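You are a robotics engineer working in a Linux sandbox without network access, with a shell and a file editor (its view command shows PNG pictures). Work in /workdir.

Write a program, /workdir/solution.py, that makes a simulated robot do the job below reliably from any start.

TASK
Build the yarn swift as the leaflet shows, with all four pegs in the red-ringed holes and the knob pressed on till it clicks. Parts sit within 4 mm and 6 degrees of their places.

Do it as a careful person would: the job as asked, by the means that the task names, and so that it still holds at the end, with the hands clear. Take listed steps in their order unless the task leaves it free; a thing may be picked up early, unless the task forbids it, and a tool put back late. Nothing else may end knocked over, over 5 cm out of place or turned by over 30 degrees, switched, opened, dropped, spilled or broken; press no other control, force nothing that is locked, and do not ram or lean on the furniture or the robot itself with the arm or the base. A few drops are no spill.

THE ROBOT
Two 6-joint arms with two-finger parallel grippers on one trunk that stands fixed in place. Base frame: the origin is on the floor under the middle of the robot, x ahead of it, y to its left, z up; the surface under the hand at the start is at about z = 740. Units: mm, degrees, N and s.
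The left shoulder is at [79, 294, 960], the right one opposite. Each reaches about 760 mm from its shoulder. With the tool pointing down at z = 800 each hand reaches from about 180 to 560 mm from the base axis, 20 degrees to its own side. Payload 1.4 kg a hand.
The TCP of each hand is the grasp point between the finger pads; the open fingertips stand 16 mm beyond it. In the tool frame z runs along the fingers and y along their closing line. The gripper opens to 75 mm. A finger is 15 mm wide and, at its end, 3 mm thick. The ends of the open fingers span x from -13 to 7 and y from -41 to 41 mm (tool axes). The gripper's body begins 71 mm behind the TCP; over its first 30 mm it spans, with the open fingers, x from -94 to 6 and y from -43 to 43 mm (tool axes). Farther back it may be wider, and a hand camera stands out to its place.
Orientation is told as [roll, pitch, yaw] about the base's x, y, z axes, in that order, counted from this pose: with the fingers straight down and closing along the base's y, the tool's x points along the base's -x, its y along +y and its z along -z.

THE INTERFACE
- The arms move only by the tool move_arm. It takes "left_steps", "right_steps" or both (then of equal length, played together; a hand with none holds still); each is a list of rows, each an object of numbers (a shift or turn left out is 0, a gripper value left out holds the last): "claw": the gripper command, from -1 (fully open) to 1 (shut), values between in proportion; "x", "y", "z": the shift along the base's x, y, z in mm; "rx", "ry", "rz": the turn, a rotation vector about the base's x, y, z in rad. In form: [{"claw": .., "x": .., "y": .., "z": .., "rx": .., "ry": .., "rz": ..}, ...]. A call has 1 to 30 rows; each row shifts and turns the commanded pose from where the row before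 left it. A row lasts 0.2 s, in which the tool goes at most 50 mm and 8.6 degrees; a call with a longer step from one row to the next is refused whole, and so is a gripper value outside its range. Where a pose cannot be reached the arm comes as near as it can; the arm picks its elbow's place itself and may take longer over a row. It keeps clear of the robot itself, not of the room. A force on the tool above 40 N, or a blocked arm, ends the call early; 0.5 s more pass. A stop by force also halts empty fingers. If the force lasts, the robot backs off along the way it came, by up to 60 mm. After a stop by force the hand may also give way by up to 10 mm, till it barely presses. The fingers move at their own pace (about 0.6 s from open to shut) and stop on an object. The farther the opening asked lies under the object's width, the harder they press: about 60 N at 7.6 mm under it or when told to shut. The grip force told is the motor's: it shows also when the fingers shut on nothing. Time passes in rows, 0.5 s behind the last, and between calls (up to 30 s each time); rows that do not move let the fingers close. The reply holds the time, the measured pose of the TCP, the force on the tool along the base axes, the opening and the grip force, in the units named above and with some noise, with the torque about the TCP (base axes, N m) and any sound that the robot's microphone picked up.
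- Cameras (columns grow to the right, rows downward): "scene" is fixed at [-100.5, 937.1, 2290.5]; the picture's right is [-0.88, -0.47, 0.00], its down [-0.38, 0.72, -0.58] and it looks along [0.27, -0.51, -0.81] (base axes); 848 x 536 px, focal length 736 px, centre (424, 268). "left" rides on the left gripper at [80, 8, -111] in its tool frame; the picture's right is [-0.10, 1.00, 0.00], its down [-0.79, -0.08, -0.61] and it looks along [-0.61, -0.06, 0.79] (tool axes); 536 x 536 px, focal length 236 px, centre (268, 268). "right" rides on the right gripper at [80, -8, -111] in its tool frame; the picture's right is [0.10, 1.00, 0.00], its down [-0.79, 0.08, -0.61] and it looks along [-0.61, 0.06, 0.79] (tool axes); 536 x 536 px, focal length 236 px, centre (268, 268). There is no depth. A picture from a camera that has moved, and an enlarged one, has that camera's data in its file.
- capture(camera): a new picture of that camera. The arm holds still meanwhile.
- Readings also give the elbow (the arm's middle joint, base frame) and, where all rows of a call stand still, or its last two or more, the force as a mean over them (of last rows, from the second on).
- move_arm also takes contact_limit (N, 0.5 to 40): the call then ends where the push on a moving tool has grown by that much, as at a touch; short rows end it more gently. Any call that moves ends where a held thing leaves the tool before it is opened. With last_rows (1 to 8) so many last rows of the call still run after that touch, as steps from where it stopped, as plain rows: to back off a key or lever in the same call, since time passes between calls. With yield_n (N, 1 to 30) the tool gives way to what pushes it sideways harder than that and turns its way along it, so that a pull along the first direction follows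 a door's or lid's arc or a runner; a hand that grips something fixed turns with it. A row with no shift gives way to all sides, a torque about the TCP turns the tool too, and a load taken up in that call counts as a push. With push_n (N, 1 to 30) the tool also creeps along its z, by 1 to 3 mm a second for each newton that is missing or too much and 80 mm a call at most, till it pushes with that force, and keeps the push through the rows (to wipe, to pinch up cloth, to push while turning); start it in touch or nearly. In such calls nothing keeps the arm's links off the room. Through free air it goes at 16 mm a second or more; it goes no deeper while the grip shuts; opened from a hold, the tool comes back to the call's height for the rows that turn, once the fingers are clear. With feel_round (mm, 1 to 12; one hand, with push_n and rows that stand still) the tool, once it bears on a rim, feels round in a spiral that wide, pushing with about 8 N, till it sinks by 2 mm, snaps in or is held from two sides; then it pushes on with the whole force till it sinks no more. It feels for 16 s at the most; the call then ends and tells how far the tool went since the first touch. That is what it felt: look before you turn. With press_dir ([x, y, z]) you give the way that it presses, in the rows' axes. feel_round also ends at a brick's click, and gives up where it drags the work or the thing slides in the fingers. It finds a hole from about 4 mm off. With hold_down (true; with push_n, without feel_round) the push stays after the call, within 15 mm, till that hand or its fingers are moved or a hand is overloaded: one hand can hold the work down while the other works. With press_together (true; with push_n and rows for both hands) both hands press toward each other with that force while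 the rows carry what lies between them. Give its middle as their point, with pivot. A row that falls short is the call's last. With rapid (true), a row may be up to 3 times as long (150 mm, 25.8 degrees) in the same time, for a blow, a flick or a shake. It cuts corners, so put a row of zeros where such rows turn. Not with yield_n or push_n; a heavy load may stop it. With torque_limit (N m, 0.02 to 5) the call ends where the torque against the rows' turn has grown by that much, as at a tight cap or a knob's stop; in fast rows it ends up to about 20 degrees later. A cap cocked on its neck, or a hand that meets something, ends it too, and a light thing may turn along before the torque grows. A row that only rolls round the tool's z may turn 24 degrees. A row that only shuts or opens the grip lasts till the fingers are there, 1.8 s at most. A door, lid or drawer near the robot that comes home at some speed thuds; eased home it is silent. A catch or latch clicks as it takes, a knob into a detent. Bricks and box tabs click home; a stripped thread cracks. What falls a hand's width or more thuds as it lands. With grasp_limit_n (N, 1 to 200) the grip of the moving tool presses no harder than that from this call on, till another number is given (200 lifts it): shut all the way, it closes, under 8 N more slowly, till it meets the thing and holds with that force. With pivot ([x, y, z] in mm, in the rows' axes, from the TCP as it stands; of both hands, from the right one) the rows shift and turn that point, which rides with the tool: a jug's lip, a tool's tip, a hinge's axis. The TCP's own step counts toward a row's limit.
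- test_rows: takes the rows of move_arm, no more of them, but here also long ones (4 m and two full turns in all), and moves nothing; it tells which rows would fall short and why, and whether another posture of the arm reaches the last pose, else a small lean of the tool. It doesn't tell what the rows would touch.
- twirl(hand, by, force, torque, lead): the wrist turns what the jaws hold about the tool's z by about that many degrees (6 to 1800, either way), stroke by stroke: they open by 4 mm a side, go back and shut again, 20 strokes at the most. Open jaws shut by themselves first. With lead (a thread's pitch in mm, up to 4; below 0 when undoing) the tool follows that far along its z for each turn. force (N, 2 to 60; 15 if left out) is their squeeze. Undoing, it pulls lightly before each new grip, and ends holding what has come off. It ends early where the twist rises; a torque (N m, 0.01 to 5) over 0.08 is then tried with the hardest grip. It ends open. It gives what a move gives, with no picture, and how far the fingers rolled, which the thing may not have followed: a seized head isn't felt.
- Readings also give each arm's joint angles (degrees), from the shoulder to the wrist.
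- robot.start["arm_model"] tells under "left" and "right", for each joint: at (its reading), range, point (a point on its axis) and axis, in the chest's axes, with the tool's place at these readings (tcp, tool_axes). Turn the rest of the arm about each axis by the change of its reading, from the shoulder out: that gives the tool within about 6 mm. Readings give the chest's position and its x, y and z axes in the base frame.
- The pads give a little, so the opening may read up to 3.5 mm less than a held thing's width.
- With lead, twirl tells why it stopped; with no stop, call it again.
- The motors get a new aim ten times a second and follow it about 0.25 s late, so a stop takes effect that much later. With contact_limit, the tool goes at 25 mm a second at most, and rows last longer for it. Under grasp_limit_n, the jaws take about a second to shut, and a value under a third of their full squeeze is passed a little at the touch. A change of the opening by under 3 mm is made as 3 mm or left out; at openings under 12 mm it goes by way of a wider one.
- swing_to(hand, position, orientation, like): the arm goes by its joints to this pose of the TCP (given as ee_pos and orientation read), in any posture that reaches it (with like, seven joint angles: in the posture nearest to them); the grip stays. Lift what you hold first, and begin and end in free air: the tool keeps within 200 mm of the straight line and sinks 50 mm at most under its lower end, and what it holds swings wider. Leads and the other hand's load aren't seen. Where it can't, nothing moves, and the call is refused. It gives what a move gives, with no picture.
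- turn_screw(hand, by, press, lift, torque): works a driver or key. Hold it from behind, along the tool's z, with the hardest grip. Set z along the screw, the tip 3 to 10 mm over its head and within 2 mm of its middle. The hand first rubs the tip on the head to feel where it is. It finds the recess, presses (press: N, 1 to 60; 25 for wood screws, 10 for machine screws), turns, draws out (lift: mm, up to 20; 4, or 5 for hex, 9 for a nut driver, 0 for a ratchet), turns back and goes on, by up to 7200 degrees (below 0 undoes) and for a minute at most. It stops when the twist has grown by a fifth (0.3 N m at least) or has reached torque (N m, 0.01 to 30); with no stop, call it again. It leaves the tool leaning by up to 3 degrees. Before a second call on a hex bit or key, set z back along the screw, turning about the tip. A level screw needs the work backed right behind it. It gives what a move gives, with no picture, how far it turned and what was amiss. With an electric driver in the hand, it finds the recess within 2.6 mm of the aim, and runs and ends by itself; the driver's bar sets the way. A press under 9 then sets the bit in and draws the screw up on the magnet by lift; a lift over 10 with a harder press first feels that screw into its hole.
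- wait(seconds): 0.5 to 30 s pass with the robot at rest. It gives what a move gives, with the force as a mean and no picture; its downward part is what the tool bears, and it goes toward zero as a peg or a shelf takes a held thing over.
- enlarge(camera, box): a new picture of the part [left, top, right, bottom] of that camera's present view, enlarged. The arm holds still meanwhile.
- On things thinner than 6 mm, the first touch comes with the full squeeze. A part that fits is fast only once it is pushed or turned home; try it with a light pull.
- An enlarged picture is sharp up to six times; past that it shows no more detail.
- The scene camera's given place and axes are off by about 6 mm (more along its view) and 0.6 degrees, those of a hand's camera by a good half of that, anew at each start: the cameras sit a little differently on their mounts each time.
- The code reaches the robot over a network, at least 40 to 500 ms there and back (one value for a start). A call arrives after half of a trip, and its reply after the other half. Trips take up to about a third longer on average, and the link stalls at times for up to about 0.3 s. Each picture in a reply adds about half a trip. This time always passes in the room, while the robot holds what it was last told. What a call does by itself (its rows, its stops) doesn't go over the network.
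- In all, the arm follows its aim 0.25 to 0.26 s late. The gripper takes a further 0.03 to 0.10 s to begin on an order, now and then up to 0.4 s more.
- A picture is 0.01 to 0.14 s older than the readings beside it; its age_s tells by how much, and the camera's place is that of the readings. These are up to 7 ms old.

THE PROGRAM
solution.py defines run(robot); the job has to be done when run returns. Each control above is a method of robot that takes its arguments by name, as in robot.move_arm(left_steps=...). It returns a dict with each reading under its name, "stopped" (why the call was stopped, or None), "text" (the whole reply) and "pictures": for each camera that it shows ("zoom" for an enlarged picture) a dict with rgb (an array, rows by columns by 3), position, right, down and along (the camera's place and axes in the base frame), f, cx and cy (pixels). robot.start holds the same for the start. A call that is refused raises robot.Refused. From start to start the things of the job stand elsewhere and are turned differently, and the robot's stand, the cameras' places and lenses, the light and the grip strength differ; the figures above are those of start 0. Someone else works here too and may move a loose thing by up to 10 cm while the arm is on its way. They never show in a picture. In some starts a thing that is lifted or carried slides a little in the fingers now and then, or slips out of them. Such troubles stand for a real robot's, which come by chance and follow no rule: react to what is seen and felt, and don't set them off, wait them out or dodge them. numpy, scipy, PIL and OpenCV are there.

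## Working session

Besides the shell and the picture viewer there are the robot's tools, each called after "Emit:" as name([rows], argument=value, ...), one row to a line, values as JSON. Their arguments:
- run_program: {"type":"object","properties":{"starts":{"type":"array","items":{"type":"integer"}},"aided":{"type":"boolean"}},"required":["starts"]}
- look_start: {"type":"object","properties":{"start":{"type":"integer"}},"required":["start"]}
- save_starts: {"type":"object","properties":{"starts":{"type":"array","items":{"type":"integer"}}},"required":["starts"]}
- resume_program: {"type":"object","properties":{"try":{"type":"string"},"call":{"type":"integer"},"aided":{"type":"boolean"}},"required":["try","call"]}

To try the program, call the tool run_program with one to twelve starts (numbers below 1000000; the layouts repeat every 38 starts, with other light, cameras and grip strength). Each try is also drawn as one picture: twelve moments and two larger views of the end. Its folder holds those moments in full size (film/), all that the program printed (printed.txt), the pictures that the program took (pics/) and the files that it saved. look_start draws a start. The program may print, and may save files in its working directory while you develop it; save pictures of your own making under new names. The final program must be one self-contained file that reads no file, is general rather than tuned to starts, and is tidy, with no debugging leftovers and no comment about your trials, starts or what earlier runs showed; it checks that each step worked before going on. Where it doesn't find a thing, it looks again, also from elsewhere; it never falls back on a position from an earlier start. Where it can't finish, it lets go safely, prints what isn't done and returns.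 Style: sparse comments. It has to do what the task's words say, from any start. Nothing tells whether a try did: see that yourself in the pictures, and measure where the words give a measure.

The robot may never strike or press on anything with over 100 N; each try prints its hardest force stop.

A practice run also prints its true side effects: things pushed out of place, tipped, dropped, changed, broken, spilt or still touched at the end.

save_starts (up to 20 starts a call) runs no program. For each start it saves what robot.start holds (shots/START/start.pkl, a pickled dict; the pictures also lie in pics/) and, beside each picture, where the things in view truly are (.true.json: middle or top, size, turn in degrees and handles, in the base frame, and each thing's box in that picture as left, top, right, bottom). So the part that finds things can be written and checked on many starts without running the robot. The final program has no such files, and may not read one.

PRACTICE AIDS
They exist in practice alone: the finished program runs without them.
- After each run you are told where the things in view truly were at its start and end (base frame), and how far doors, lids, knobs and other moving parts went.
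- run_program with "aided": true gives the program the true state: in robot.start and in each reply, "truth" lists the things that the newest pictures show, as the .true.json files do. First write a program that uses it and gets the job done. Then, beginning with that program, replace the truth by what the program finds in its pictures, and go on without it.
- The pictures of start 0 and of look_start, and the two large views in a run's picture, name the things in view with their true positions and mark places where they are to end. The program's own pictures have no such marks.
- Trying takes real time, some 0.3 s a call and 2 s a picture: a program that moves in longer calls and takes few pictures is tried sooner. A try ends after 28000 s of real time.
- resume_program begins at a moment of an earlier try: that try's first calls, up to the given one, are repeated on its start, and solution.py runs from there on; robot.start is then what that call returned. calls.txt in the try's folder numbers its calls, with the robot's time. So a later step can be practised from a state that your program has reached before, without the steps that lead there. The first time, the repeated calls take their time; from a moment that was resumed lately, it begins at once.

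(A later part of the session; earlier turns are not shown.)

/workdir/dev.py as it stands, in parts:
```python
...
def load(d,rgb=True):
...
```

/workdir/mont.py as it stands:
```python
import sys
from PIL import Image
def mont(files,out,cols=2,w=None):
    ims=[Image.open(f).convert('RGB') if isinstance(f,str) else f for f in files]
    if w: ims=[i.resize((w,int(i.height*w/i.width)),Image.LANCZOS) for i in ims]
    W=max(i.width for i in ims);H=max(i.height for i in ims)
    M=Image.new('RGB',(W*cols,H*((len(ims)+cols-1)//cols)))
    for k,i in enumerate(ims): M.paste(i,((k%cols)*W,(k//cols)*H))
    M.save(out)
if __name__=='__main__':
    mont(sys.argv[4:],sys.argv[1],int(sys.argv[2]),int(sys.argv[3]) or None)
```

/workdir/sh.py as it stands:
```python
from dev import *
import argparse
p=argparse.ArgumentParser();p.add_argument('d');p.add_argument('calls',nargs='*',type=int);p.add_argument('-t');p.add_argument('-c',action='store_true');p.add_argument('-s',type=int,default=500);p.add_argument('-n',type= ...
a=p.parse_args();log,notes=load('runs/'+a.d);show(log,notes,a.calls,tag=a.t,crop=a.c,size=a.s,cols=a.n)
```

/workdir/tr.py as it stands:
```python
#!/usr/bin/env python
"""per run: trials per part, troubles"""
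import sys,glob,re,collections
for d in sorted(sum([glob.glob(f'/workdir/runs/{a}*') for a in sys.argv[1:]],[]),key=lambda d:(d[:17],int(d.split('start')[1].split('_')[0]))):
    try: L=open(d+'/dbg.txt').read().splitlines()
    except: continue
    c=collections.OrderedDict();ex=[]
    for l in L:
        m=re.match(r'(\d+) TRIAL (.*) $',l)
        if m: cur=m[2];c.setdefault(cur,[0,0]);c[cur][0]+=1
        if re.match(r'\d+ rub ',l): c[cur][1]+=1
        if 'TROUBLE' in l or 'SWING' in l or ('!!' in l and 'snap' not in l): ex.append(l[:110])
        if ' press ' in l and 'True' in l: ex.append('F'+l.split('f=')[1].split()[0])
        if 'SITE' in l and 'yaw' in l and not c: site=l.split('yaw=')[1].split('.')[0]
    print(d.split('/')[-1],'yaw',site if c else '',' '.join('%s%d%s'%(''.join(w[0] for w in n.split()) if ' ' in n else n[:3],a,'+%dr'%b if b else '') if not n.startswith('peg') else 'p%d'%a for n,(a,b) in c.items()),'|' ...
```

Emit:
run_program(starts=[61,38,39,40,41,43,44,45,46,48,49,50])

```text
start 61: the program ran to its end; ended at 715 s after 428 calls; force stops 0; side effects: none; picture: runs/023_start61/film.png
truly, at the start (base frame, mm): lower swift foot middle [424.0, -111.0, 758.0], turned 18.0 degrees; upper swift foot middle [317.0, 409.0, 758.0], turned -94.0 degrees; swift spindle middle [401.0, -330.0, 795.0], turned -90.0 degrees; swift riser middle [387.0, 275.0, 761.0], turned -171.0 degrees; bearing ring middle [478.0, 266.0, 750.0], turned 151.0 degrees; lower swift arm middle [205.0, 301.0, 755.0], turned -93.0 degrees; upper swift arm middle [231.0, -167.0, 755.0], turned 90.0 degrees; swift peg middle [401.0, -230.0, 805.0], turned -90.0 degrees; swift peg middle [401.0, -280.0, 805.0], turned -90.0 degrees;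 swift peg middle [401.0, -380.0, 805.0], turned -90.0 degrees; swift peg middle [401.0, -430.0, 805.0], turned -90.0 degrees; swift knob middle [274.0, 185.0, 757.0], turned 150.0 degrees; blue project board middle [381.0, -20.0, 743.0], turned -90.0 degrees; peg block middle [401.0, -330.0, 756.0], turned -90.0 degrees
truly, at the end (base frame, mm): lower swift foot middle [384.0, -21.0, 758.0], turned 99.0 degrees; upper swift foot middle [384.0, -22.0, 758.0], turned -171.0 degrees; swift riser middle [384.0, -22.0, 785.0], turned 139.0 degrees; lower swift arm middle [384.0, -22.0, 817.0], turned 143.0 degrees; upper swift arm middle [384.0, -22.0, 817.0], turned 53.0 degrees; swift peg middle [476.0, 102.0, 865.0], turned -22.0 degrees; swift peg middle [507.0, -116.0, 865.0], turned -7.0 degrees; swift peg middle [260.0, 71.0, 865.0], turned -7.0 degrees; swift peg middle [291.0, -147.0, 865.0], turned -37.0 degrees; swift knob middle [384.0, -22.0, 840.0], turned 158.0 degrees; peg block middle [401.0, -330.0, 756.0], turned -90.0 degrees
The swift is built.
calls 429 time 715.4 cpu 111

start 38: the program ran to its end; ended at 811 s after 453 calls; force stops 0; side effects: none; picture: runs/023_start38/film.png
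truly, at the start (base frame, mm): lower swift foot middle [579.0, 205.0, 758.0], turned -80.0 degrees; upper swift foot middle [419.0, 321.0, 758.0], turned 93.0 degrees; swift spindle middle [501.0, -280.0, 795.0], turned -90.0 degrees; swift riser middle [500.0, 428.0, 761.0], turned -109.0 degrees; bearing ring middle [293.0, 317.0, 749.0], turned 81.0 degrees; lower swift arm middle [351.0, 268.0, 755.0], turned -90.0 degrees; upper swift arm middle [414.0, -361.0, 755.0], turned 84.0 degrees; swift peg middle [501.0, -180.0, 805.0], turned -90.0 degrees; swift peg middle [501.0, -230.0, 805.0], turned -90.0 degrees; swift peg middle [501.0, -330.0, 805.0], turned -90.0 degrees; swift peg middle [501.0, -380.0, 805.0], turned -90.0 degrees; swift knob middle [494.0, 233.0, 757.0], turned -174.0 degrees; blue project board middle [481.0, 30.0, 743.0], turned -90.0 degrees; peg block middle [501.0, -280.0, 756.0], turned -90.0 degrees
truly, at the end (base frame, mm): lower swift foot middle [397.0, -40.0, 758.0], turned -30.0 degrees; upper swift foot middle [397.0, -39.0, 758.0], turned 60.0 degrees; swift spindle middle [397.0, -39.0, 794.0], turned -73.0 degrees; swift riser middle [398.0, -39.0, 785.0], turned 131.0 degrees; bearing ring middle [293.0, 317.0, 749.0], turned 81.0 degrees; lower swift arm middle [351.0, 268.0, 755.0], turned -90.0 degrees; upper swift arm middle [414.0, -361.0, 755.0], turned 84.0 degrees; swift peg middle [501.0, -180.0, 805.0], turned -90.0 degrees; swift peg middle [501.0, -230.0, 805.0], turned -90.0 degrees; swift peg middle [501.0, -330.0, 805.0], turned -90.0 degrees; swift peg middle [501.0, -380.0, 805.0], turned -90.0 degrees; swift knob middle [494.0, 233.0, 757.0], turned -174.0 degrees; peg block middle [501.0, -280.0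, 756.0], turned -90.0 degrees
Trouble: the ring is not where it was
Trouble: the ring is not where it was
Trouble: the ring is not where it was
Trouble: the ring is not where it was
Trouble: the ring is not where it was
Trouble: the ring is not where it was
Trouble: the ring is not where it was
Trouble: the ring is not where it was
Trouble: the ring is not where it was
Trouble: the ring is not where it was
Trouble: the ring is not where it was
Trouble: the ring is not where it was
Not done: ring, lower arm, upper arm, peg 1, peg 2, peg 3, peg 4, knob
calls 454 time 811.1 cpu 149

start 39: the program ran to its end; ended at 649 s after 402 calls; force stops 0; side effects: none; picture: runs/023_start39/film.png
truly, at the start (base frame, mm): lower swift foot middle [533.0, 19.0, 758.0], turned -112.0 degrees; upper swift foot middle [382.0, 385.0, 758.0], turned -86.0 degrees; swift spindle middle [451.0, -280.0, 795.0], turned -90.0 degrees; swift riser middle [379.0, 173.0, 761.0], turned -113.0 degrees; bearing ring middle [248.0, 249.0, 750.0], turned 99.0 degrees; lower swift arm middle [301.0, 268.0, 755.0], turned -90.0 degrees; upper swift arm middle [287.0, -297.0, 755.0], turned 80.0 degrees; swift peg middle [451.0, -180.0, 805.0], turned -90.0 degrees; swift peg middle [451.0, -230.0, 805.0], turned -90.0 degrees; swift peg middle [451.0, -330.0, 805.0], turned -90.0 degrees; swift peg middle [451.0, -380.0, 805.0], turned -90.0 degrees; swift knob middle [487.0, 188.0, 757.0], turned 97.0 degrees; peg block middle [451.0, -280.0, 756.0], turned -90.0 degrees; blue project board middle [431.0, 30.0, 743.0], turned -90.0 degrees
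truly, at the end (base frame, mm): lower swift foot middle [383.0, -16.0, 758.0], turned -86.0 degrees; upper swift foot middle [383.0, -16.0, 758.0], turned 4.0 degrees; swift riser middle [382.0, -16.0, 785.0], turned -154.0 degrees; lower swift arm middle [381.0, -16.0, 817.0], turned -41.0 degrees; upper swift arm middle [381.0, -17.0, 817.0], turned 49.0 degrees; swift peg middle [483.0, 100.0, 865.0], turned -26.0 degrees; swift peg middle [499.0, -118.0, 865.0], turned -71.0 degrees; swift peg middle [264.0, 85.0, 865.0], turned -11.0 degrees; swift peg middle [280.0, -134.0, 864.0], turned -40.0 degrees; swift knob middle [381.0, -16.0, 840.0], turned 101.0 degrees; peg block middle [451.0, -280.0, 756.0], turned -90.0 degrees
The swift is built.
calls 403 time 648.9 cpu 100

start 40: the program ran to its end; ended at 848 s after 509 calls; force stops 0; side effects: none; picture: runs/023_start40/film.png
truly, at the start (base frame, mm): lower swift foot middle [430.0, -147.0, 758.0], turned -167.0 degrees; upper swift foot middle [491.0, 58.0, 758.0], turned 89.0 degrees; swift spindle middle [398.0, -351.0, 795.0], turned -90.0 degrees; swift riser middle [477.0, 259.0, 761.0], turned 90.0 degrees; bearing ring middle [481.0, 402.0, 750.0], turned -178.0 degrees; lower swift arm middle [249.0, 197.0, 755.0], turned -90.0 degrees; upper swift arm middle [249.0, -279.0, 755.0], turned -90.0 degrees; swift peg middle [399.0, -251.0, 805.0], turned -90.0 degrees; swift peg middle [399.0, -301.0, 805.0], turned -90.0 degrees; swift peg middle [398.0, -401.0, 805.0], turned -90.0 degrees; swift peg middle [398.0, -451.0, 805.0], turned -90.0 degrees; swift knob middle [341.0, -65.0, 757.0], turned -141.0 degrees; blue project board middle [379.0, -41.0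, 743.0], turned -90.0 degrees; peg block middle [398.0, -351.0, 756.0], turned -90.0 degrees
truly, at the end (base frame, mm): lower swift foot middle [400.0, -60.0, 758.0], turned -65.0 degrees; upper swift foot middle [400.0, -60.0, 758.0], turned -155.0 degrees; swift riser middle [400.0, -60.0, 785.0], turned 101.0 degrees; lower swift arm middle [399.0, -59.0, 817.0], turned 160.0 degrees; upper swift arm middle [399.0, -59.0, 817.0], turned -110.0 degrees; swift peg middle [452.0, 87.0, 865.0], turned -5.0 degrees; swift peg middle [544.0, -113.0, 865.0], turned -35.0 degrees; swift peg middle [254.0, -6.0, 865.0], turned -50.0 degrees; swift peg middle [346.0, -205.0, 865.0], turned -50.0 degrees; swift knob middle [399.0, -60.0, 840.0], turned -101.0 degrees; peg block middle [399.0, -347.0, 756.0], turned -90.0 degrees
The swift is built.
calls 510 time 847.9 cpu 116

start 41: the program ran to its end; ended at 799 s after 449 calls; force stops 0; side effects: none; picture: runs/023_start41/film.png
truly, at the start (base frame, mm): lower swift foot middle [519.0, -4.0, 758.0], turned 91.0 degrees; upper swift foot middle [565.0, 296.0, 758.0], turned -177.0 degrees; swift spindle middle [501.0, -280.0, 795.0], turned -90.0 degrees; swift riser middle [611.0, 434.0, 761.0], turned 167.0 degrees; bearing ring middle [512.0, 352.0, 750.0], turned -179.0 degrees; lower swift arm middle [329.0, 257.0, 755.0], turned -88.0 degrees; upper swift arm middle [351.0, -208.0, 755.0], turned -90.0 degrees; swift peg middle [501.0, -180.0, 805.0], turned -90.0 degrees; swift peg middle [501.0, -230.0, 805.0], turned -90.0 degrees; swift peg middle [501.0, -330.0, 805.0], turned -90.0 degrees; swift peg middle [501.0, -380.0, 805.0], turned -90.0 degrees; swift knob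 middle [574.0, 495.0, 757.0], turned -128.0 degrees; blue project board middle [481.0, 30.0, 743.0], turned -90.0 degrees; peg block middle [501.0, -280.0, 756.0], turned -90.0 degrees
truly, at the end (base frame, mm): lower swift foot middle [417.0, -60.0, 758.0], turned 55.0 degrees; upper swift foot middle [417.0, -61.0, 758.0], turned 145.0 degrees; swift riser middle [417.0, -61.0, 785.0], turned 97.0 degrees; lower swift arm middle [418.0, -62.0, 817.0], turned -82.0 degrees; upper swift arm middle [418.0, -62.0, 817.0], turned -171.0 degrees; swift peg middle [571.0, -38.0, 865.0], turned -36.0 degrees; swift peg middle [395.0, 91.0, 865.0], turned -52.0 degrees; swift peg middle [440.0, -215.0, 865.0], turned -36.0 degrees; swift peg middle [264.0, -86.0, 865.0], turned -112.0 degrees; swift knob middle [418.0, -61.0, 840.0], turned -179.0 degrees; peg block middle [501.0, -280.0, 756.0], turned -90.0 degrees
The swift is built.
calls 450 time 798.5 cpu 106

start 43: the program ran to its end; ended at 816 s after 462 calls; force stops 0; side effects: none; picture: runs/023_start43/film.png
truly, at the start (base frame, mm): lower swift foot middle [471.0, -70.0, 758.0], turned -90.0 degrees; upper swift foot middle [551.0, 364.0, 758.0], turned 86.0 degrees; swift spindle middle [451.0, -380.0, 795.0], turned -90.0 degrees; swift riser middle [542.0, 1.0, 761.0], turned -174.0 degrees; lower swift arm middle [301.0, 168.0, 755.0], turned -90.0 degrees; upper swift arm middle [358.0, -215.0, 755.0], turned 87.0 degrees; swift peg middle [451.0, -280.0, 805.0], turned -90.0 degrees; swift peg middle [451.0, -330.0, 805.0], turned -90.0 degrees; swift peg middle [451.0, -430.0, 805.0], turned -90.0 degrees; swift peg middle [451.0, -480.0, 805.0], turned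 -90.0 degrees; swift knob middle [358.0, 304.0, 757.0], turned 76.0 degrees; peg block middle [451.0, -380.0, 756.0], turned -90.0 degrees
truly, at the end (base frame, mm): lower swift foot middle [415.0, -20.0, 758.0], turned -55.0 degrees; upper swift foot middle [416.0, -20.0, 758.0], turned 35.0 degrees; swift riser middle [416.0, -21.0, 785.0], turned -170.0 degrees; lower swift arm middle [416.0, -22.0, 817.0], turned 169.0 degrees; upper swift arm middle [416.0, -22.0, 817.0], turned 79.0 degrees; swift peg middle [446.0, 129.0, 865.0], turned -27.0 degrees; swift peg middle [567.0, -51.0, 865.0], turned -26.0 degrees; swift peg middle [263.0, 6.0, 865.0], turned -56.0 degrees; swift peg middle [385.0, -175.0, 864.0], turned -57.0 degrees; swift knob middle [415.0, -22.0, 840.0], turned 51.0 degrees; peg block middle [451.0, -380.0, 756.0], turned -90.0 degrees
Trouble: the right arm stopped short: stopped in row 8 (right hand): the held thing left the tool; the commanded pose is now the measured one
The swift is built.
calls 463 time 815.6 cpu 154

start 44: the program ran to its end; ended at 876 s after 525 calls; force stops 0; side effects: none; picture: runs/023_start44/film.png
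truly, at the start (base frame, mm): lower swift foot middle [537.0, 183.0, 758.0], turned 110.0 degrees; upper swift foot middle [362.0, 549.0, 758.0], turned 89.0 degrees; swift spindle middle [455.0, -164.0, 795.0], turned -90.0 degrees; swift riser middle [547.0, 507.0, 761.0], turned 79.0 degrees; bearing ring middle [501.0, 383.0, 750.0], turned 46.0 degrees; lower swift arm middle [300.0, 383.0, 755.0], turned -90.0 degrees; upper swift arm middle [317.0, -192.0, 755.0], turned -102.0 degrees; swift peg middle [454.0, -64.0, 805.0], turned -90.0 degrees; swift peg middle [454.0, -114.0, 805.0], turned -90.0 degrees; swift peg middle [455.0, -214.0, 805.0], turned -90.0 degrees; swift peg middle [456.0, -264.0, 805.0], turned -90.0 degrees; swift knob middle [358.0, 103.0, 757.0], turned 17.0 degrees; blue project board middle [432.0, 146.0, 743.0], turned -90.0 degrees; peg block middle [455.0, -164.0, 756.0], turned -90.0 degrees
truly, at the end (base frame, mm): lower swift foot middle [397.0, 106.0, 758.0], turned 105.0 degrees; upper swift foot middle [397.0, 106.0, 758.0], turned 15.0 degrees; swift riser middle [397.0, 106.0, 785.0], turned -42.0 degrees; lower swift arm middle [398.0, 106.0, 817.0], turned 150.0 degrees; upper swift arm middle [398.0, 106.0, 817.0], turned -120.0 degrees; swift peg middle [475.0, 241.0, 865.0], turned -119.0 degrees; swift peg middle [532.0, 29.0, 865.0], turned -120.0 degrees; swift peg middle [263.0, 183.0, 865.0], turned -29.0 degrees; swift peg middle [321.0, -28.0, 865.0], turned -44.0 degrees; swift knob middle [397.0, 106.0, 840.0], turned 16.0 degrees
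The swift is built.
calls 526 time 876.3 cpu 120

start 45: the program ran to its end; ended at 696 s after 404 calls; force stops 0; side effects: none; picture: runs/023_start45/film.png
truly, at the start (base frame, mm): lower swift foot middle [322.0, -169.0, 758.0], turned -100.0 degrees; upper swift foot middle [443.0, 253.0, 758.0], turned -96.0 degrees; swift spindle middle [501.0, -330.0, 795.0], turned -90.0 degrees; swift riser middle [584.0, 369.0, 761.0], turned 116.0 degrees; bearing ring middle [548.0, 116.0, 750.0], turned 149.0 degrees; lower swift arm middle [351.0, 218.0, 755.0], turned -90.0 degrees; upper swift arm middle [421.0, -177.0, 755.0], turned -86.0 degrees; swift peg middle [501.0, -230.0, 805.0], turned -90.0 degrees; swift peg middle [501.0, -280.0, 805.0], turned -90.0 degrees; swift peg middle [501.0, -380.0, 805.0], turned -90.0 degrees; swift peg middle [501.0, -430.0, 805.0], turned -90.0 degrees; swift knob middle [410.0, 77.0, 757.0], turned 0.0 degrees; peg block middle [501.0, -330.0, 756.0], turned -90.0 degrees; blue project board middle [481.0, -20.0, 743.0], turned -90.0 degrees
truly, at the end (base frame, mm): lower swift foot middle [383.0, -84.0, 758.0], turned 156.0 degrees; upper swift foot middle [382.0, -84.0, 758.0], turned 66.0 degrees; swift riser middle [383.0, -84.0, 785.0], turned 91.0 degrees; lower swift arm middle [383.0, -83.0, 817.0], turned -160.0 degrees; upper swift arm middle [383.0, -83.0, 817.0], turned -70.0 degrees; swift peg middle [529.0, -31.0, 865.0], turned -25.0 degrees; swift peg middle [330.0, 62.0, 865.0], turned -40.0 degrees; swift peg middle [436.0, -229.0, 865.0], turned -100.0 degrees; swift peg middle [237.0, -136.0, 865.0], turned -85.0 degrees; swift knob middle [383.0, -84.0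, 840.0], turned 5.0 degrees; peg block middle [501.0, -330.0, 756.0], turned -90.0 degrees
The swift is built.
calls 405 time 695.8 cpu 102

start 46: the program ran to its end; ended at 702 s after 436 calls; force stops 0; side effects: none; picture: runs/023_start46/film.png
truly, at the start (base frame, mm): lower swift foot middle [521.0, 174.0, 758.0], turned -91.0 degrees; upper swift foot middle [498.0, 425.0, 758.0], turned -165.0 degrees; swift spindle middle [451.0, -180.0, 795.0], turned -90.0 degrees; swift riser middle [520.0, 533.0, 761.0], turned -37.0 degrees; bearing ring middle [413.0, 199.0, 750.0], turned -172.0 degrees; lower swift arm middle [301.0, 368.0, 755.0], turned -90.0 degrees; upper swift arm middle [344.0, -177.0, 755.0], turned 102.0 degrees; swift peg middle [451.0, -80.0, 805.0], turned -90.0 degrees; swift peg middle [451.0, -130.0, 805.0], turned -90.0 degrees; swift peg middle [451.0, -230.0, 805.0], turned -90.0 degrees; swift peg middle [451.0, -280.0, 805.0], turned -90.0 degrees; swift knob middle [440.0, 582.0, 757.0], turned -44.0 degrees; blue project board middle [431.0, 130.0, 743.0], turned -90.0 degrees; peg block middle [451.0, -180.0, 756.0], turned -90.0 degrees; swift leaflet middle [741.0, 233.0, 873.0], turned -89.0 degrees
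truly, at the end (base frame, mm): lower swift foot middle [367.0, 86.0, 758.0], turned -86.0 degrees; upper swift foot middle [367.0, 86.0, 758.0], turned -176.0 degrees; swift riser middle [367.0, 86.0, 785.0], turned -107.0 degrees; lower swift arm middle [368.0, 87.0, 817.0], turned 140.0 degrees; upper swift arm middle [368.0, 87.0, 817.0], turned 50.0 degrees; swift peg middle [467.0, 206.0, 864.0], turned -116.0 degrees; swift peg middle [486.0, -13.0, 865.0], turned -71.0 degrees; swift peg middle [250.0, 187.0, 865.0], turned -26.0 degrees; swift peg middle [268.0, -32.0, 865.0], turned -40.0 degrees; swift knob middle [367.0, 87.0, 840.0], turned -71.0 degrees; peg block middle [450.0, -180.0, 756.0], turned -90.0 degrees
The swift is built.
calls 437 time 702.0 cpu 112

start 48: the program ran to its end; ended at 675 s after 406 calls; force stops 0; side effects: none; picture: runs/023_start48/film.png
truly, at the start (base frame, mm): lower swift foot middle [339.0, 12.0, 758.0], turned 80.0 degrees; upper swift foot middle [326.0, 290.0, 758.0], turned -90.0 degrees; swift spindle middle [401.0, -330.0, 795.0], turned -90.0 degrees; swift riser middle [497.0, 402.0, 761.0], turned 57.0 degrees; bearing ring middle [535.0, 46.0, 750.0], turned 129.0 degrees; lower swift arm middle [251.0, 218.0, 755.0], turned -90.0 degrees; upper swift arm middle [251.0, -258.0, 755.0], turned -90.0 degrees; swift peg middle [401.0, -230.0, 805.0], turned -90.0 degrees; swift peg middle [401.0, -280.0, 805.0], turned -90.0 degrees; swift peg middle [401.0, -380.0, 805.0], turned -90.0 degrees; swift peg middle [401.0, -430.0, 805.0], turned -90.0 degrees; swift knob middle [478.0, 215.0, 757.0], turned -108.0 degrees; peg block middle [401.0, -330.0, 756.0], turned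 -90.0 degrees; blue project board middle [381.0, -20.0, 743.0], turned -90.0 degrees; swift leaflet middle [712.0, -4.0, 873.0], turned -92.0 degrees
truly, at the end (base frame, mm): lower swift foot middle [401.0, -37.0, 758.0], turned 110.0 degrees; upper swift foot middle [401.0, -37.0, 758.0], turned -160.0 degrees; swift riser middle [402.0, -38.0, 785.0], turned 77.0 degrees; lower swift arm middle [401.0, -39.0, 817.0], turned -25.0 degrees; upper swift arm middle [401.0, -39.0, 817.0], turned -115.0 degrees; swift peg middle [467.0, 101.0, 865.0], turned -10.0 degrees; swift peg middle [542.0, -104.0, 865.0], turned -40.0 degrees; swift peg middle [261.0, 26.0, 865.0], turned -40.0 degrees; swift peg middle [334.0, -179.0, 865.0], turned -55.0 degrees; swift knob middle [401.0, -39.0, 840.0], turned -58.0 degrees; peg block middle [401.0, -330.0, 756.0], turned -90.0 degrees
The swift is built.
calls 407 time 675.4 cpu 106

start 49: the program ran to its end; ended at 934 s after 474 calls; force stops 0; side effects: none; picture: runs/023_start49/film.png
truly, at the start (base frame, mm): lower swift foot middle [352.0, 103.0, 758.0], turned -74.0 degrees; upper swift foot middle [361.0, 378.0, 758.0], turned -83.0 degrees; swift spindle middle [401.0, -330.0, 795.0], turned -90.0 degrees; swift riser middle [473.0, 342.0, 761.0], turned 131.0 degrees; bearing ring middle [448.0, 458.0, 750.0], turned 94.0 degrees; lower swift arm middle [251.0, 218.0, 755.0], turned -90.0 degrees; upper swift arm middle [282.0, -363.0, 755.0], turned 101.0 degrees; swift peg middle [401.0, -230.0, 805.0], turned -90.0 degrees; swift peg middle [401.0, -280.0, 805.0], turned -90.0 degrees; swift peg middle [401.0, -380.0, 805.0], turned -90.0 degrees; swift peg middle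 [401.0, -430.0, 805.0], turned -90.0 degrees; swift knob middle [476.0, 63.0, 757.0], turned 168.0 degrees; peg block middle [401.0, -330.0, 756.0], turned -90.0 degrees; blue project board middle [381.0, -20.0, 743.0], turned -90.0 degrees; swift leaflet middle [733.0, -24.0, 873.0], turned -92.0 degrees
truly, at the end (base frame, mm): lower swift foot middle [402.0, -37.0, 758.0], turned -70.0 degrees; upper swift foot middle [402.0, -37.0, 758.0], turned -160.0 degrees; swift riser middle [402.0, -36.0, 785.0], turned 128.0 degrees; lower swift arm middle [402.0, -36.0, 817.0], turned -25.0 degrees; upper swift arm middle [402.0, -36.0, 817.0], turned -116.0 degrees; swift peg middle [468.0, 104.0, 865.0], turned -11.0 degrees; swift peg middle [543.0, -101.0, 865.0], turned -40.0 degrees; swift peg middle [261.0, 29.0, 865.0], turned -40.0 degrees; swift peg middle [335.0, -176.0, 865.0], turned -56.0 degrees; swift knob middle [402.0, -36.0, 840.0], turned -127.0 degrees; peg block middle [401.0, -330.0, 756.0], turned -91.0 degrees
The swift is built.
calls 475 time 934.2 cpu 102

start 50: the program ran to its end; ended at 730 s after 414 calls; force stops 0; side effects: none; picture: runs/023_start50/film.png
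truly, at the start (base frame, mm): lower swift foot middle [477.0, 8.0, 758.0], turned 8.0 degrees; upper swift foot middle [376.0, 340.0, 758.0], turned -90.0 degrees; swift spindle middle [451.0, -280.0, 795.0], turned -90.0 degrees; swift riser middle [503.0, 308.0, 761.0], turned -40.0 degrees; bearing ring middle [536.0, 150.0, 750.0], turned 77.0 degrees; lower swift arm middle [255.0, 334.0, 755.0], turned 87.0 degrees; upper swift arm middle [325.0, -272.0, 755.0], turned -103.0 degrees; swift peg middle [451.0, -180.0, 805.0], turned -90.0 degrees; swift peg middle [451.0, -230.0, 805.0], turned -90.0 degrees; swift peg middle [451.0, -330.0, 805.0], turned -90.0 degrees; swift peg middle [451.0, -380.0, 805.0], turned -90.0 degrees; swift knob middle [485.0, 486.0, 757.0], turned -110.0 degrees; blue project board middle [431.0, 30.0, 743.0], turned -90.0 degrees; peg block middle [451.0, -280.0, 756.0], turned -90.0 degrees
truly, at the end (base frame, mm): lower swift foot middle [396.0, 81.0, 758.0], turned -15.0 degrees; upper swift foot middle [396.0, 81.0, 758.0], turned -105.0 degrees; swift riser middle [395.0, 82.0, 785.0], turned -114.0 degrees; lower swift arm middle [394.0, 82.0, 817.0], turned 30.0 degrees; upper swift arm middle [394.0, 82.0, 817.0], turned 120.0 degrees; swift peg middle [528.0, 160.0, 865.0], turned -120.0 degrees; swift peg middle [318.0, 217.0, 865.0], turned -45.0 degrees; swift peg middle [471.0, -52.0, 865.0], turned -45.0 degrees; swift peg middle [260.0, 4.0, 865.0], turned -15.0 degrees; swift knob middle [395.0, 82.0, 840.0], turned -150.0 degrees; peg block middle [451.0, -281.0, 756.0], turned -90.0 degrees
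Trouble: the knob is not where it was
The swift is built.
calls 415 time 730.2 cpu 104
```

```bash
cd /workdir; python tr.py 023 | cut -c1-250; grep -n "ring" runs/023_start38/dbg.txt | head -24 | cut -c1-170
```

```text
023_start38 yaw 150 uf1 spi1 ris1 | 134 TROUBLE e=the ring is not where it was | 162 TROUBLE e=the ring is not where it was | 190 TROUBLE e=the ring is not where it was | 218 TROUBLE e=the ring is not where it was | 246 TROUBLE e=the ring is not wher
023_start39 yaw 95 uf1 spi1 ris1 rin1 la1 ua1+1r p1 p1 p1 p1 kno1 | F14
023_start40 yaw 115 uf1 spi1 ris1 rin1 la1 ua2+3r p1 p1 p1 p1 kno1 | F18
023_start41 yaw 55 uf1 spi1 ris1 rin1 la1+2r ua1+2r p1 p1 p1 p1 kno1 | F14
023_start43 yaw 125 uf2 spi1 ris1 rin1 la1+1r ua1+3r p1 p1 p1 p1 kno1 | 32 !! text=right joints allow a turn about the tool's z of: [70.0, -170.0] | heard: thud | stopped in row 8 (r | 32 TROUBLE e=the right arm stopped short: stopped in row 8 (right
023_start44 yaw 105 uf6 spi1 ris1 rin1 la1+2r ua1 p1 p1 p1 p1 kno1 | F14
023_start45 yaw 155 uf1 spi1 ris1 rin1 la1+4r ua1+2r p1 p1 p1 p1 kno1 | F14
023_start46 yaw 95 uf5 spi1 ris1 rin1 la1 ua1 p1 p1 p1 p1 kno1 | F18
023_start48 yaw 110 uf2 spi1 ris1 rin1 la1 ua1+1r p1 p1 p1 p1 kno1 | F14
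023_start49 yaw 110 uf1 spi1 ris1 rin1 la1+3r ua1+1r p1 p1 p1 p1 kno1 | F14
023_start50 yaw 165 uf1 spi1 ris1 rin1 la1 ua1 p1 p1 p1 p1 kno1 | 346 TROUBLE e=the knob is not where it was | F14
023_start61 yaw 100 uf2 spi1 ris1 rin1 la1 ua1 p1 p1 p1 p1 kno1 | F14
34:20 candidate ring at=[-187.95 284.80 -6.01] yaw=0.00 sup=0.73 score=0.73
35:20 candidate ring at=[276.03 459.55 -6.00] yaw=0.00 sup=0.02 score=0.02
36:20 candidate ring at=[209.15 -210.83 -6.00] yaw=0.00 sup=0.38 score=0.38
154:129 take ring hand=left cost=4.07 roll=0
156:134 loose ring v134 sup 0.46/176 moved=[1.38 3.75 0.01 -0.01 -0.01 -0.00]
157:134 TROUBLE e=the ring is not where it was
172:159 still ring sup 0.71/83 
180:159 take ring hand=left cost=4.08 roll=0
182:162 loose ring v162 sup 0.46/177 moved=[1.36 3.52 0.01 -0.01 -0.00 0.00]
183:162 TROUBLE e=the ring is not where it was
198:187 still ring sup 0.73/83 
206:187 take ring hand=left cost=4.08 roll=0
208:190 loose ring v190 sup 0.46/176 moved=[1.35 3.55 0.02 -0.01 -0.00 0.00]
209:190 TROUBLE e=the ring is not where it was
224:215 still ring sup 0.73/83 
232:215 take ring hand=left cost=4.07 roll=0
234:218 loose ring v218 sup 0.48/176 moved=[1.38 3.73 0.02 -0.00 -0.00 0.00]
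235:218 TROUBLE e=the ring is not where it was
250:243 still ring sup 0.69/88 
258:243 take ring hand=left cost=4.09 roll=0
260:246 loose ring v246 sup 0.45/176 moved=[1.30 3.65 -0.00 -0.01 0.00 -0.00]
261:246 TROUBLE e=the ring is not where it was
276:271 still ring sup 0.71/83 
284:271 take ring hand=left cost=4.07 roll=0
```

```bash
cd /workdir && cat src/40_shapes.py src/45_find.py
```

```text
def box(low, high):
    """A convex solid as rows (normal, offset) with normal . x <= offset inside."""
    return np.c_[np.r_[np.eye(3), -np.eye(3)], np.r_[high, np.negative(low)]]


def hull(points):
    return np.unique(np.round(ConvexHull(points).equations, 4), axis=0) * [1, 1, 1, -1]


def placed(solid, M):
    n = solid[:, :3] @ M[:3, :3].T
    return np.c_[n, solid[:, 3] + n @ M[:3, 3]]


def circle(n):
    a = (np.arange(n) + .5) * 2 * np.pi / n
    return np.c_[np.cos(a), np.sin(a), np.zeros(n)]


def hidden(X, eye, solids, grow):
    out = np.zeros(len(X), bool)
    for solid in solids:
        room = solid[:, 3] + grow - solid[:, :3] @ eye
        rate = (X - eye) @ solid[:, :3].T
        t = room / np.where(np.abs(rate) < 1e-9, 1e-9, rate)
        out |= np.where(rate < 0, t, 0).max(1) < np.where(rate < 0, 1, np.minimum(t, 1)).min(1)
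    return out


class Shape:
    """Edges to be seen and convex solids, in a frame at the middle of the underside."""

    def __init__(self, colour, weight=0., lines=(), circles=(), profile=(), solids=()):
        self.colour, self.weight, self.lines, self.circles = colour, weight, np.array(lines, float), list(circles)
        self.profile, self.solids = np.array(profile, float), list(solids)
        for (r0, z0, _), (r1, z1, _) in zip(self.profile[:-1], self.profile[1:]):
            if z1 > z0:
                self.solids.append(hull(np.r_[circle(20) * r0 + UP * z0, circle(20) * r1 + UP * z1]))
        if len(self.profile):
            r, z = self.profile[:, :2].max(0)
            self.size = np.array([2 * r, 2 * r, z])
        else:
            self.size = np.round(np.ptp(self.lines.reshape(-1, 3), axis=0))
        self.round = len(self.profile) > 0

    def contour(self, eye, step):
        """Points on the edges and on the outline seen from eye, with their directions."""
        pieces = []

        def line(a, b):
            n = max(1, int(norm(b - a) / step))
            pieces.append((a + (b - a) * (np.arange(n)[:, None] + .5) / n, np.tile(unit(b - a), (n, 1))))

        for a, b in self.lines:
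            line(a, b)
        for x, z, r in self.circles:
            e = circle(max(10, int(2 * np.pi * r / step)))
            pieces.append((e * r + [x, 0, z], np.cross(UP, e)))
        slopes = unit(np.diff(self.profile[:, :2], axis=0)[:, ::-1] * [1, -1]) if self.round else ()
        for i in range(1, len(slopes)):
            r, z, crease = self.profile[i]
            e = circle(max(10, int(2 * np.pi * r / step)))
            X = e * r + UP * z
            below, above = [((e * nr + UP * nz) * (eye - X)).sum(1) > 0 for nr, nz in slopes[i - 1:i + 1]]
            shown = (below != above) | (below & (crease > 0))
            pieces.append((X[shown], np.cross(UP, e)[shown]))
        for (nr, nz), (r0, z0, _), (r1, z1, _) in zip(slopes, self.profile[:-1], self.profile[1:]):
            c = (nr * r0 - nz * (eye[2] - z0)) / (nr * norm(eye[:2]) + 1e-9)
            for s in (1, -1):
                if abs(c) < 1 and z1 > z0:
                    a = np.arctan2(eye[1], eye[0]) + s * np.arccos(c)
                    e = np.array([np.cos(a), np.sin(a), 0])
                    line(e * r0 + UP * z0, e * r1 + UP * z1)
        X, D = [np.concatenate(p) for p in zip(*pieces)]
        seen = ~hidden(X, eye, self.solids, -.12)
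        return X[seen], D[seen]


WOOD_WEIGHT = 5.9e-6  # N per cubic mm


def bar(colour, length, width, height, notch=0., up=True, circles=()):
    a, b, n, h = length / 2 - .1, width / 2 - .06, notch / 2, height
    low, mid, top = .2, h / 2 - .2, h - .2
    side = [(-a, low), (a, low), (a, top)] + [(n, top), (n, mid), (-n, mid), (-n, top)] * (notch > 0) + [(-a, top)]
    side = [(x, z if up else h - z) for x, z in side]
    lines = [((x, -b, z), (x, b, z)) for x, z in side]
    lines += [((x, y, z), (u, y, w)) for y in (-b, b) for (x, z), (u, w) in zip(side, side[1:] + side[:1])]
    solids = [box((-a, -b, low), (-n, b, top)), box((n, -b, low), (a, b, top)),
              box((-a, -b, low if up else h - mid), (a, b, mid if up else top))]
    return Shape(colour, length * width * height * WOOD_WEIGHT, lines, circles, solids=solids)


def turned(colour, weight, profile, bore=0.):
    top = profile[-1][1]
    return Shape(colour, weight, circles=[(0, top, bore / 2)] * (bore > 0), profile=[(0, 0, 0)] + profile + [(0, top, 0)])


RED_HOLE = 155.
RINGS = [(s * x, z, r) for s in (1, -1) for x in (110, RED_HOLE, 200) for z, r in ((18.2, 12.3), (18.2, 6.4), (17.9, 4.9))]
PEGS = ('peg 1', 'peg 2', 'peg 3', 'peg 4')
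SHAPES = {
    'lower foot': bar('dark', 240, 40, 24, 41, True, [(0, 11.8, 6.3)]),
    'upper foot': bar('dark', 240, 40, 24, 41, False, [(0, 23.9, 6.4)]),
    'lower arm': bar('light', 440, 32, 18, 33, True, [(0, 8.8, 6.4)] + RINGS),
    'upper arm': bar('light', 440, 32, 18, 33, False, [(0, 17.9, 6.45)] + RINGS),
    'block': bar('light', 250, 50, 20),
    'riser': turned('light', .2, [(21, 0, 1), (21, 9, 1), (16, 14, 1), (16, 24, 1), (19, 27, 1), (19, 30, 1)], 12.4),
    'ring': turned('brass', .6, [(17.7, 0, 1), (17.7, 7.1, 1), (17.5, 8.05, 0)], 12.55),
    'knob': turned('red', .1, [(11, 0, 0), (14, 3, 0), (14, 14, 0), (11, 20, 1), (1, 22, 0)]),
    'spindle': turned('grey', .75, [(4.8, 0, 0), (6, 1.5, 0), (6, 77, 0), (5.4, 78, 1), (4, 78, 0), (4, 87.2, 0), (2.9, 88.9, 1)]),
    'peg': turned('dark', .1, [(3.5, 0, 0), (4.6, 1.5, 0), (4.6, 13, 0), (8.1, 13, 0), (8.1, 16, 0), (6.65, 30, 0), (6.65, 80, 0),
                           (8.85, 96, 0), (7.05, 102, 1), (1, 104, 0)]),
}
SHAPES.update({name: SHAPES['peg'] for name in PEGS})


def edge_candidates(view, uv, normal, reach):
    """Offsets and strengths of the three clearest edges along each normal."""
    if view.tones is None:
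        view.tones = cv2.GaussianBlur((view.rgb.astype('f4') + 20) ** 2.2, (0, 0), .7)
    offsets = np.arange(-reach - 2, reach + 3)
    along = normal[:, ::-1] * [-1, 1]
    points = uv[:, None] + offsets[:, None] * normal[:, None]
    tones = np.mean([sample(view.tones, points + k * along[:, None]) for k in (-1.5, 0, 1.5)], 0)
    slope = (tones[:, 2:] - tones[:, :-2]) / 2
    g = norm(slope, axis=-1)
    a, b, c = g[:, :-2], g[:, 1:-1], g[:, 2:]
    ratio = slope[:, 1:-1] / tones[:, 2:-2] / 2.2
    strength = np.sqrt(ratio.mean(-1) ** 2 + 3 * ratio.var(-1))
    peak = np.where((b > a) & (b >= c), strength, 0)
    where = offsets[2:-2] + np.clip((a - c) / np.minimum(2 * (a - 2 * b + c), -1e-6), -.5, .5)
    best = np.argsort(-peak, 1)[:, :3]
    return np.take_along_axis(where, best, 1), np.take_along_axis(peak, best, 1)


class Fit:
    """A fitted pose. Its support is the share of the edges that were seen, lengthwise and crosswise ones counting alike."""

    def __init__(self, M, marks):
        self.M, self.marks = M, marks
        weight, lengthwise = [np.concatenate([[]] + [m[key] for m in marks]) for key in ('weight', 'lengthwise')]
        groups = [g for g in (weight[lengthwise > 0], weight[lengthwise == 0]) if len(g) >= 12]
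        self.count, self.support = len(weight), np.mean([g.mean() for g in groups] or [0])

    def at_middle(self):
        weights = [m['weight'][(np.abs(m['X'][:, 0]) < 24) & ~m['lengthwise']] for m in self.marks]
        return np.concatenate([[0]] + weights).mean()


def fit(shape, M, spread, views, others=(), reach=4.):
    """The pose near M at which the shape's edges match the views. spread: mm and degrees, or an information matrix."""
    prior = np.diag((np.array(spread) * ([1] * 3 + [DEG] * 3)) ** -2.) if np.ndim(spread) == 1 else spread
    if shape.round:
        prior = prior + 1e5 * np.outer(*[np.r_[0, 0, 0, M[:3, 2]]] * 2)
    first = M
    for width in (reach, max(reach / 2.5, .8), .5):
        marks = []
        for view in views:
            eye = view.C[:3, 3]
            per_mm = view.f / max(60, np.sort(view.depth(apply(M, shape.size * [[.3, 0, 1], [0, 0, .5], [-.3, 0, 1]])))[0])
            X, D = shape.contour(apply(inv(M), eye), max(4 / per_mm, shape.size.max() / 250))
            P = apply(M, X)
            uv = view.project(P)
            run = view.project(P + D @ M[:3, :3].T) - uv
            ok = view.inside(uv, 4) & (view.depth(P) > 40) & (norm(run, axis=1) > .25 * view.f / view.depth(P))
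            ok[ok] = ~(hidden(P[ok], eye, others, -.2) | hidden(P[ok], eye, view.screens, .8))
            if ok.sum() < 4:
                continue
            normal = unit(run[ok])[:, ::-1] * [1, -1]
            soft = max(width * per_mm, 2.5)
            where, strength = edge_candidates(view, uv[ok], normal, int(1.3 * soft + 1))
            marks.append(dict(view=view, X=X[ok], uv=uv[ok], normal=normal, where=where, soft=soft,
                              lengthwise=(np.abs(D[ok, 0]) > .7) & (not shape.round),
                              trust=strength ** 2 / (strength ** 2 + .03 ** 2) * (1 + np.minimum(strength, .2) * 5) / 2))
        for anneal in (.6, .45, .35, .3, .3):
            H, g = prior.copy(), prior @ gap(M, first)
            for m in marks:
                view, P = m['view'], apply(M, m['X'])
                uv, n = view.project(P), m['normal']
                r = ((uv - m['uv']) * n).sum(1)[:, None] - m['where']
                w = m['trust'] * np.exp(-r ** 2 / (2 * (anneal * m['soft']) ** 2))
                total = w.sum(1) + 1e-9
                m['miss'], m['weight'] = (w * r).sum(1) / total, total / (total + .15)
                G = np.c_[n * view.f, -((uv - view.centre) * n).sum(1)] / view.depth(P)[:, None] @ view.C[:3, :3].T
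                J = np.c_[G, np.cross(P - M[:3, 3], G)]
                weight = m['weight'] / (.3 * m['soft']) ** 2 / 4
                H += J.T @ (J * weight[:, None])
                g += J.T @ (weight * m['miss'])
            M = nudged(M, -np.linalg.solve(H, g))
    return Fit(M, marks)



# log red/green, log blue/green and log brightness, all against the board's, and their spreads
COLOURS = {'board': ((0, 0, 0), (.1, .08, .5)), 'grey': ((.33, -.32, .2), (.06, .06, 1)),
           'dark': ((.57, -.48, -.35), (.09, .08, .28)), 'light': ((.55, -.64, .25), (.07, .08, .28)),
           'brass': ((.58, -1.2, .15), (.1, .2, .45)), 'red': ((1.2, -.17, -.45), (.25, .13, .45))}
TWINS = {'lower foot': 'upper foot', 'upper foot': 'lower foot', 'lower arm': 'upper arm', 'upper arm': 'lower arm'}
CELL = 3.
CELLS = np.stack(np.meshgrid(np.arange(-420, 421, CELL), np.arange(-750, 751, CELL), 0., indexing='ij'), -1)[:, :, 0]
TABLE_Z = -6.
LEVEL = np.array([2, 2, .12, .1, .1, 2.])
FREE = np.array([2, 2, 2, 3, 3, 2.])


def ground(xy):
    return 0. if (np.abs(xy[:2]) < BOARD_HALF).all() else TABLE_Z


def colour_shares(rgb):
    tones = np.log(cv2.GaussianBlur(rgb.astype('f4'), (0, 0), 1) + 6)
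    r, g, b = np.moveaxis(tones - np.median(tones[blue_mask(rgb)], 0), -1, 0)
    traits = np.stack([r - g, b - g, g], -1)
    likely = np.stack([(1 + (((traits - mean) / spread) ** 2).sum(-1) / 6) ** -4.5 for mean, spread in COLOURS.values()], -1)
    shares = likely / (likely.sum(-1, keepdims=True) + 1e-4)
    return dict(zip(COLOURS, np.moveaxis(shares, -1, 0).astype('f4')))


def outside(size, X):
    """How far points in a part's frame lie outside its footprint."""
    if size[0] == size[1]:
        return norm(X[..., :2], axis=-1) - size[0] / 2
    return (np.abs(X[..., :2]) - size[:2] / 2).max(-1)


class Survey:
    """Finds things by their colours in maps made from several views, and makes sure of them by their edges."""

    def __init__(self, views, walls=()):
        self.views, self.shares, self.open = views, [colour_shares(view.rgb) for view in views], []
        for view in views:
            uv = np.stack(np.meshgrid(*[np.arange(2., n, 4) for n in view.size]), -1)
            covered = hidden(view.on_plane(uv).reshape(-1, 3), view.C[:3, 3], view.screens + list(walls), 2)
            self.open.append(cv2.resize(1 - covered.reshape(uv.shape[:2]).astype('f4'), tuple(view.size)))

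    def map(self, mix, z):
        """From -1 to 1: how far all views agree on this mix of colours at height z; 0 where none sees it."""
        X, total, weights = CELLS + UP * z, 0, 1e-6
        for view, shares, clear in zip(self.views, self.shares, self.open):
            uv, depth = view.project(X), view.depth(X)
            weight = (view.inside(uv, 2) & (depth > 60) & (sample(clear, uv) > .9)) * (300 / norm(X - view.C[:3, 3], axis=-1)) ** 3
            total = total + weight * np.log(sample(sum(shares[c] * k for c, k in mix.items()), uv) + .15)
            weights = weights + weight
        return ((np.exp(total / weights) - .65) * 2 * np.minimum(weights / .1, 1)).astype('f4')

    def board_middle(self):
        evidence = self.map({'board': 1}, 0) - self.map({'grey': 1}, 0)
        middles = [np.array([x, y, 0.]) for x in range(-150, 151, 50) for y in range(-250, 251, 50)]
        return max(middles, key=lambda m: evidence[outside(2 * BOARD_HALF, CELLS - m) < 0].sum())

    def candidates(self, colour, size, things, count):
        mix = {colour: 1, **{'dark': {'light': .6, 'grey': .6}, 'light': {'dark': .5, 'grey': .3}}.get(colour, {})}
        evidence = self.map(mix, min(size[2], 18) if colour == 'red' else size[2])
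        for name, M in things.items():
            evidence[outside(SHAPES[name].size, apply(inv(M), CELLS)) < 3] = -.5
        steps = np.arange(-size[0] // 2 // CELL - 5, size[0] // 2 // CELL + 6) * CELL
        patch = np.stack(np.meshgrid(steps - steps.mean(), steps - steps.mean(), 0., indexing='ij'), -1)[:, :, 0]
        best, turns = np.full(evidence.shape, -9.), np.zeros(evidence.shape)
        for turn in [0] if size[0] == size[1] else np.arange(0, 180, 900 / size[0]):
            d = outside(size, patch @ rz(turn))
            body, rim = d < -1, (d > 2) & (d < 12)
            score = cv2.filter2D(evidence, -1, (body / body.sum() - .6 * rim / rim.sum()).astype('f4'), borderType=cv2.BORDER_CONSTANT)
            turns[score > best], best = turn, np.maximum(best, score)
        best[outside(2 * BOARD_HALF, CELLS) > 100] = -9
        for _ in range(count):
            k = np.unravel_index(best.argmax(), best.shape)
            if best[k] < .1:
                return
            M = flat(*CELLS[k][:2], ground(CELLS[k]), turns[k])
            yield M
            best[outside(size, apply(inv(M), CELLS)) < 4] = -9

    def settled(self, name, M, others):
        """The best fit near M of a part that lies flat or, over the board's edge, aslant."""
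        shape = SHAPES[name]
        starts = [M] + [M @ flat(d, 0) for d in (-9, 9) if not shape.round]
        found = max((fit(shape, start, LEVEL * [3, 3, 1, 1, 1, 1], self.views, others, 5) for start in starts), key=lambda f: f.support)
        if outside(2 * BOARD_HALF, M[:3, 3]) > -15 or found.support < .6:
            aslant = fit(shape, found.M, [4, 4, 4, 10, 10, 2], self.views, others, 5)
            if aslant.support > found.support + .05:
                return aslant
        return found

    def find(self, name, things):
        """The part's pose among the other things, or None."""
        shape, best = SHAPES[name], (.42, None)
        others = [placed(s, M) for n, M in things.items() for s in SHAPES[n].solids]
        for M in self.candidates(shape.colour, shape.size, things, 3):
            found = self.settled(name, M, others)
            score = found.support
            if name in TWINS and TWINS[name] not in things and score > best[0]:
                twin = fit(SHAPES[TWINS[name]], found.M, LEVEL, self.views, others, 2)
                dbg('twin', None, own=found.at_middle(), twin=twin.at_middle(), score=0)
                score -= 3 * max(twin.at_middle() - found.at_middle(), 0)
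            dbg('candidate ' + name, None, at=found.M[:3, 3], yaw=yaw_of(found.M), sup=found.support, score=score)
            if score > best[0] and found.count > 30:
                best = score, found.M
        return best[1]
```

```bash
cd /workdir && python sh.py 023_start38 134 -t loose -s 620 -n 1 && cp pics/a.png pics/b.png && python sh.py 023_start38 134 -s 620 -n 1 -t nothing && python mont.py pics/c.png 2 620 pics/a.png pics/b.png; grep -n "ring" runs/015_start0/dbg.txt | head -8 | cut -c1-150; python - <<'E'
import json,glob
for f in glob.glob('/workdir/shots/0/pics/*scene.true.json'):
    t=json.load(open(f));t=t if isinstance(t,list) else t.get('things',t)
    print([x for x in t if 'ring' in x['name']])
E
```

```text
32:20 candidate ring at=[-187.87 286.22 -1.36] yaw=0.14 sup=0.78 score=0.78
33:20 candidate ring at=[202.66 255.79 -6.01] yaw=-0.00 sup=0.12 score=0.12
34:20 candidate ring at=[222.62 -215.94 -6.00] yaw=0.00 sup=0.29 score=0.29
44:20 SITE at=[-78.94 -79.28] yaw=150.00 moves=['ring', 'lower foot']
45:20 take ring hand=left cost=0.86 roll=0
47:23 loose ring v23 sup 0.81/156 moved=[0.02 1.28 3.01 2.15 -7.12 0.70]
49:26 loose ring v26 sup 0.78/328 moved=[0.32 -0.12 -1.17 1.17 0.57 0.36]
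51:29 loose ring v29 sup 0.81/347 moved=[0.04 -0.15 -0.56 0.20 1.55 0.08]
[{'name': 'bearing ring', 'centre': [293.0, 317.0, 749.0], 'size': [35.0, 35.0, 8.0], 'yaw': 81.0, 'tilt': 18, 'foot_top_z': [739.0, 759.0], 'box': [385, 394, 401, 410]}]
```

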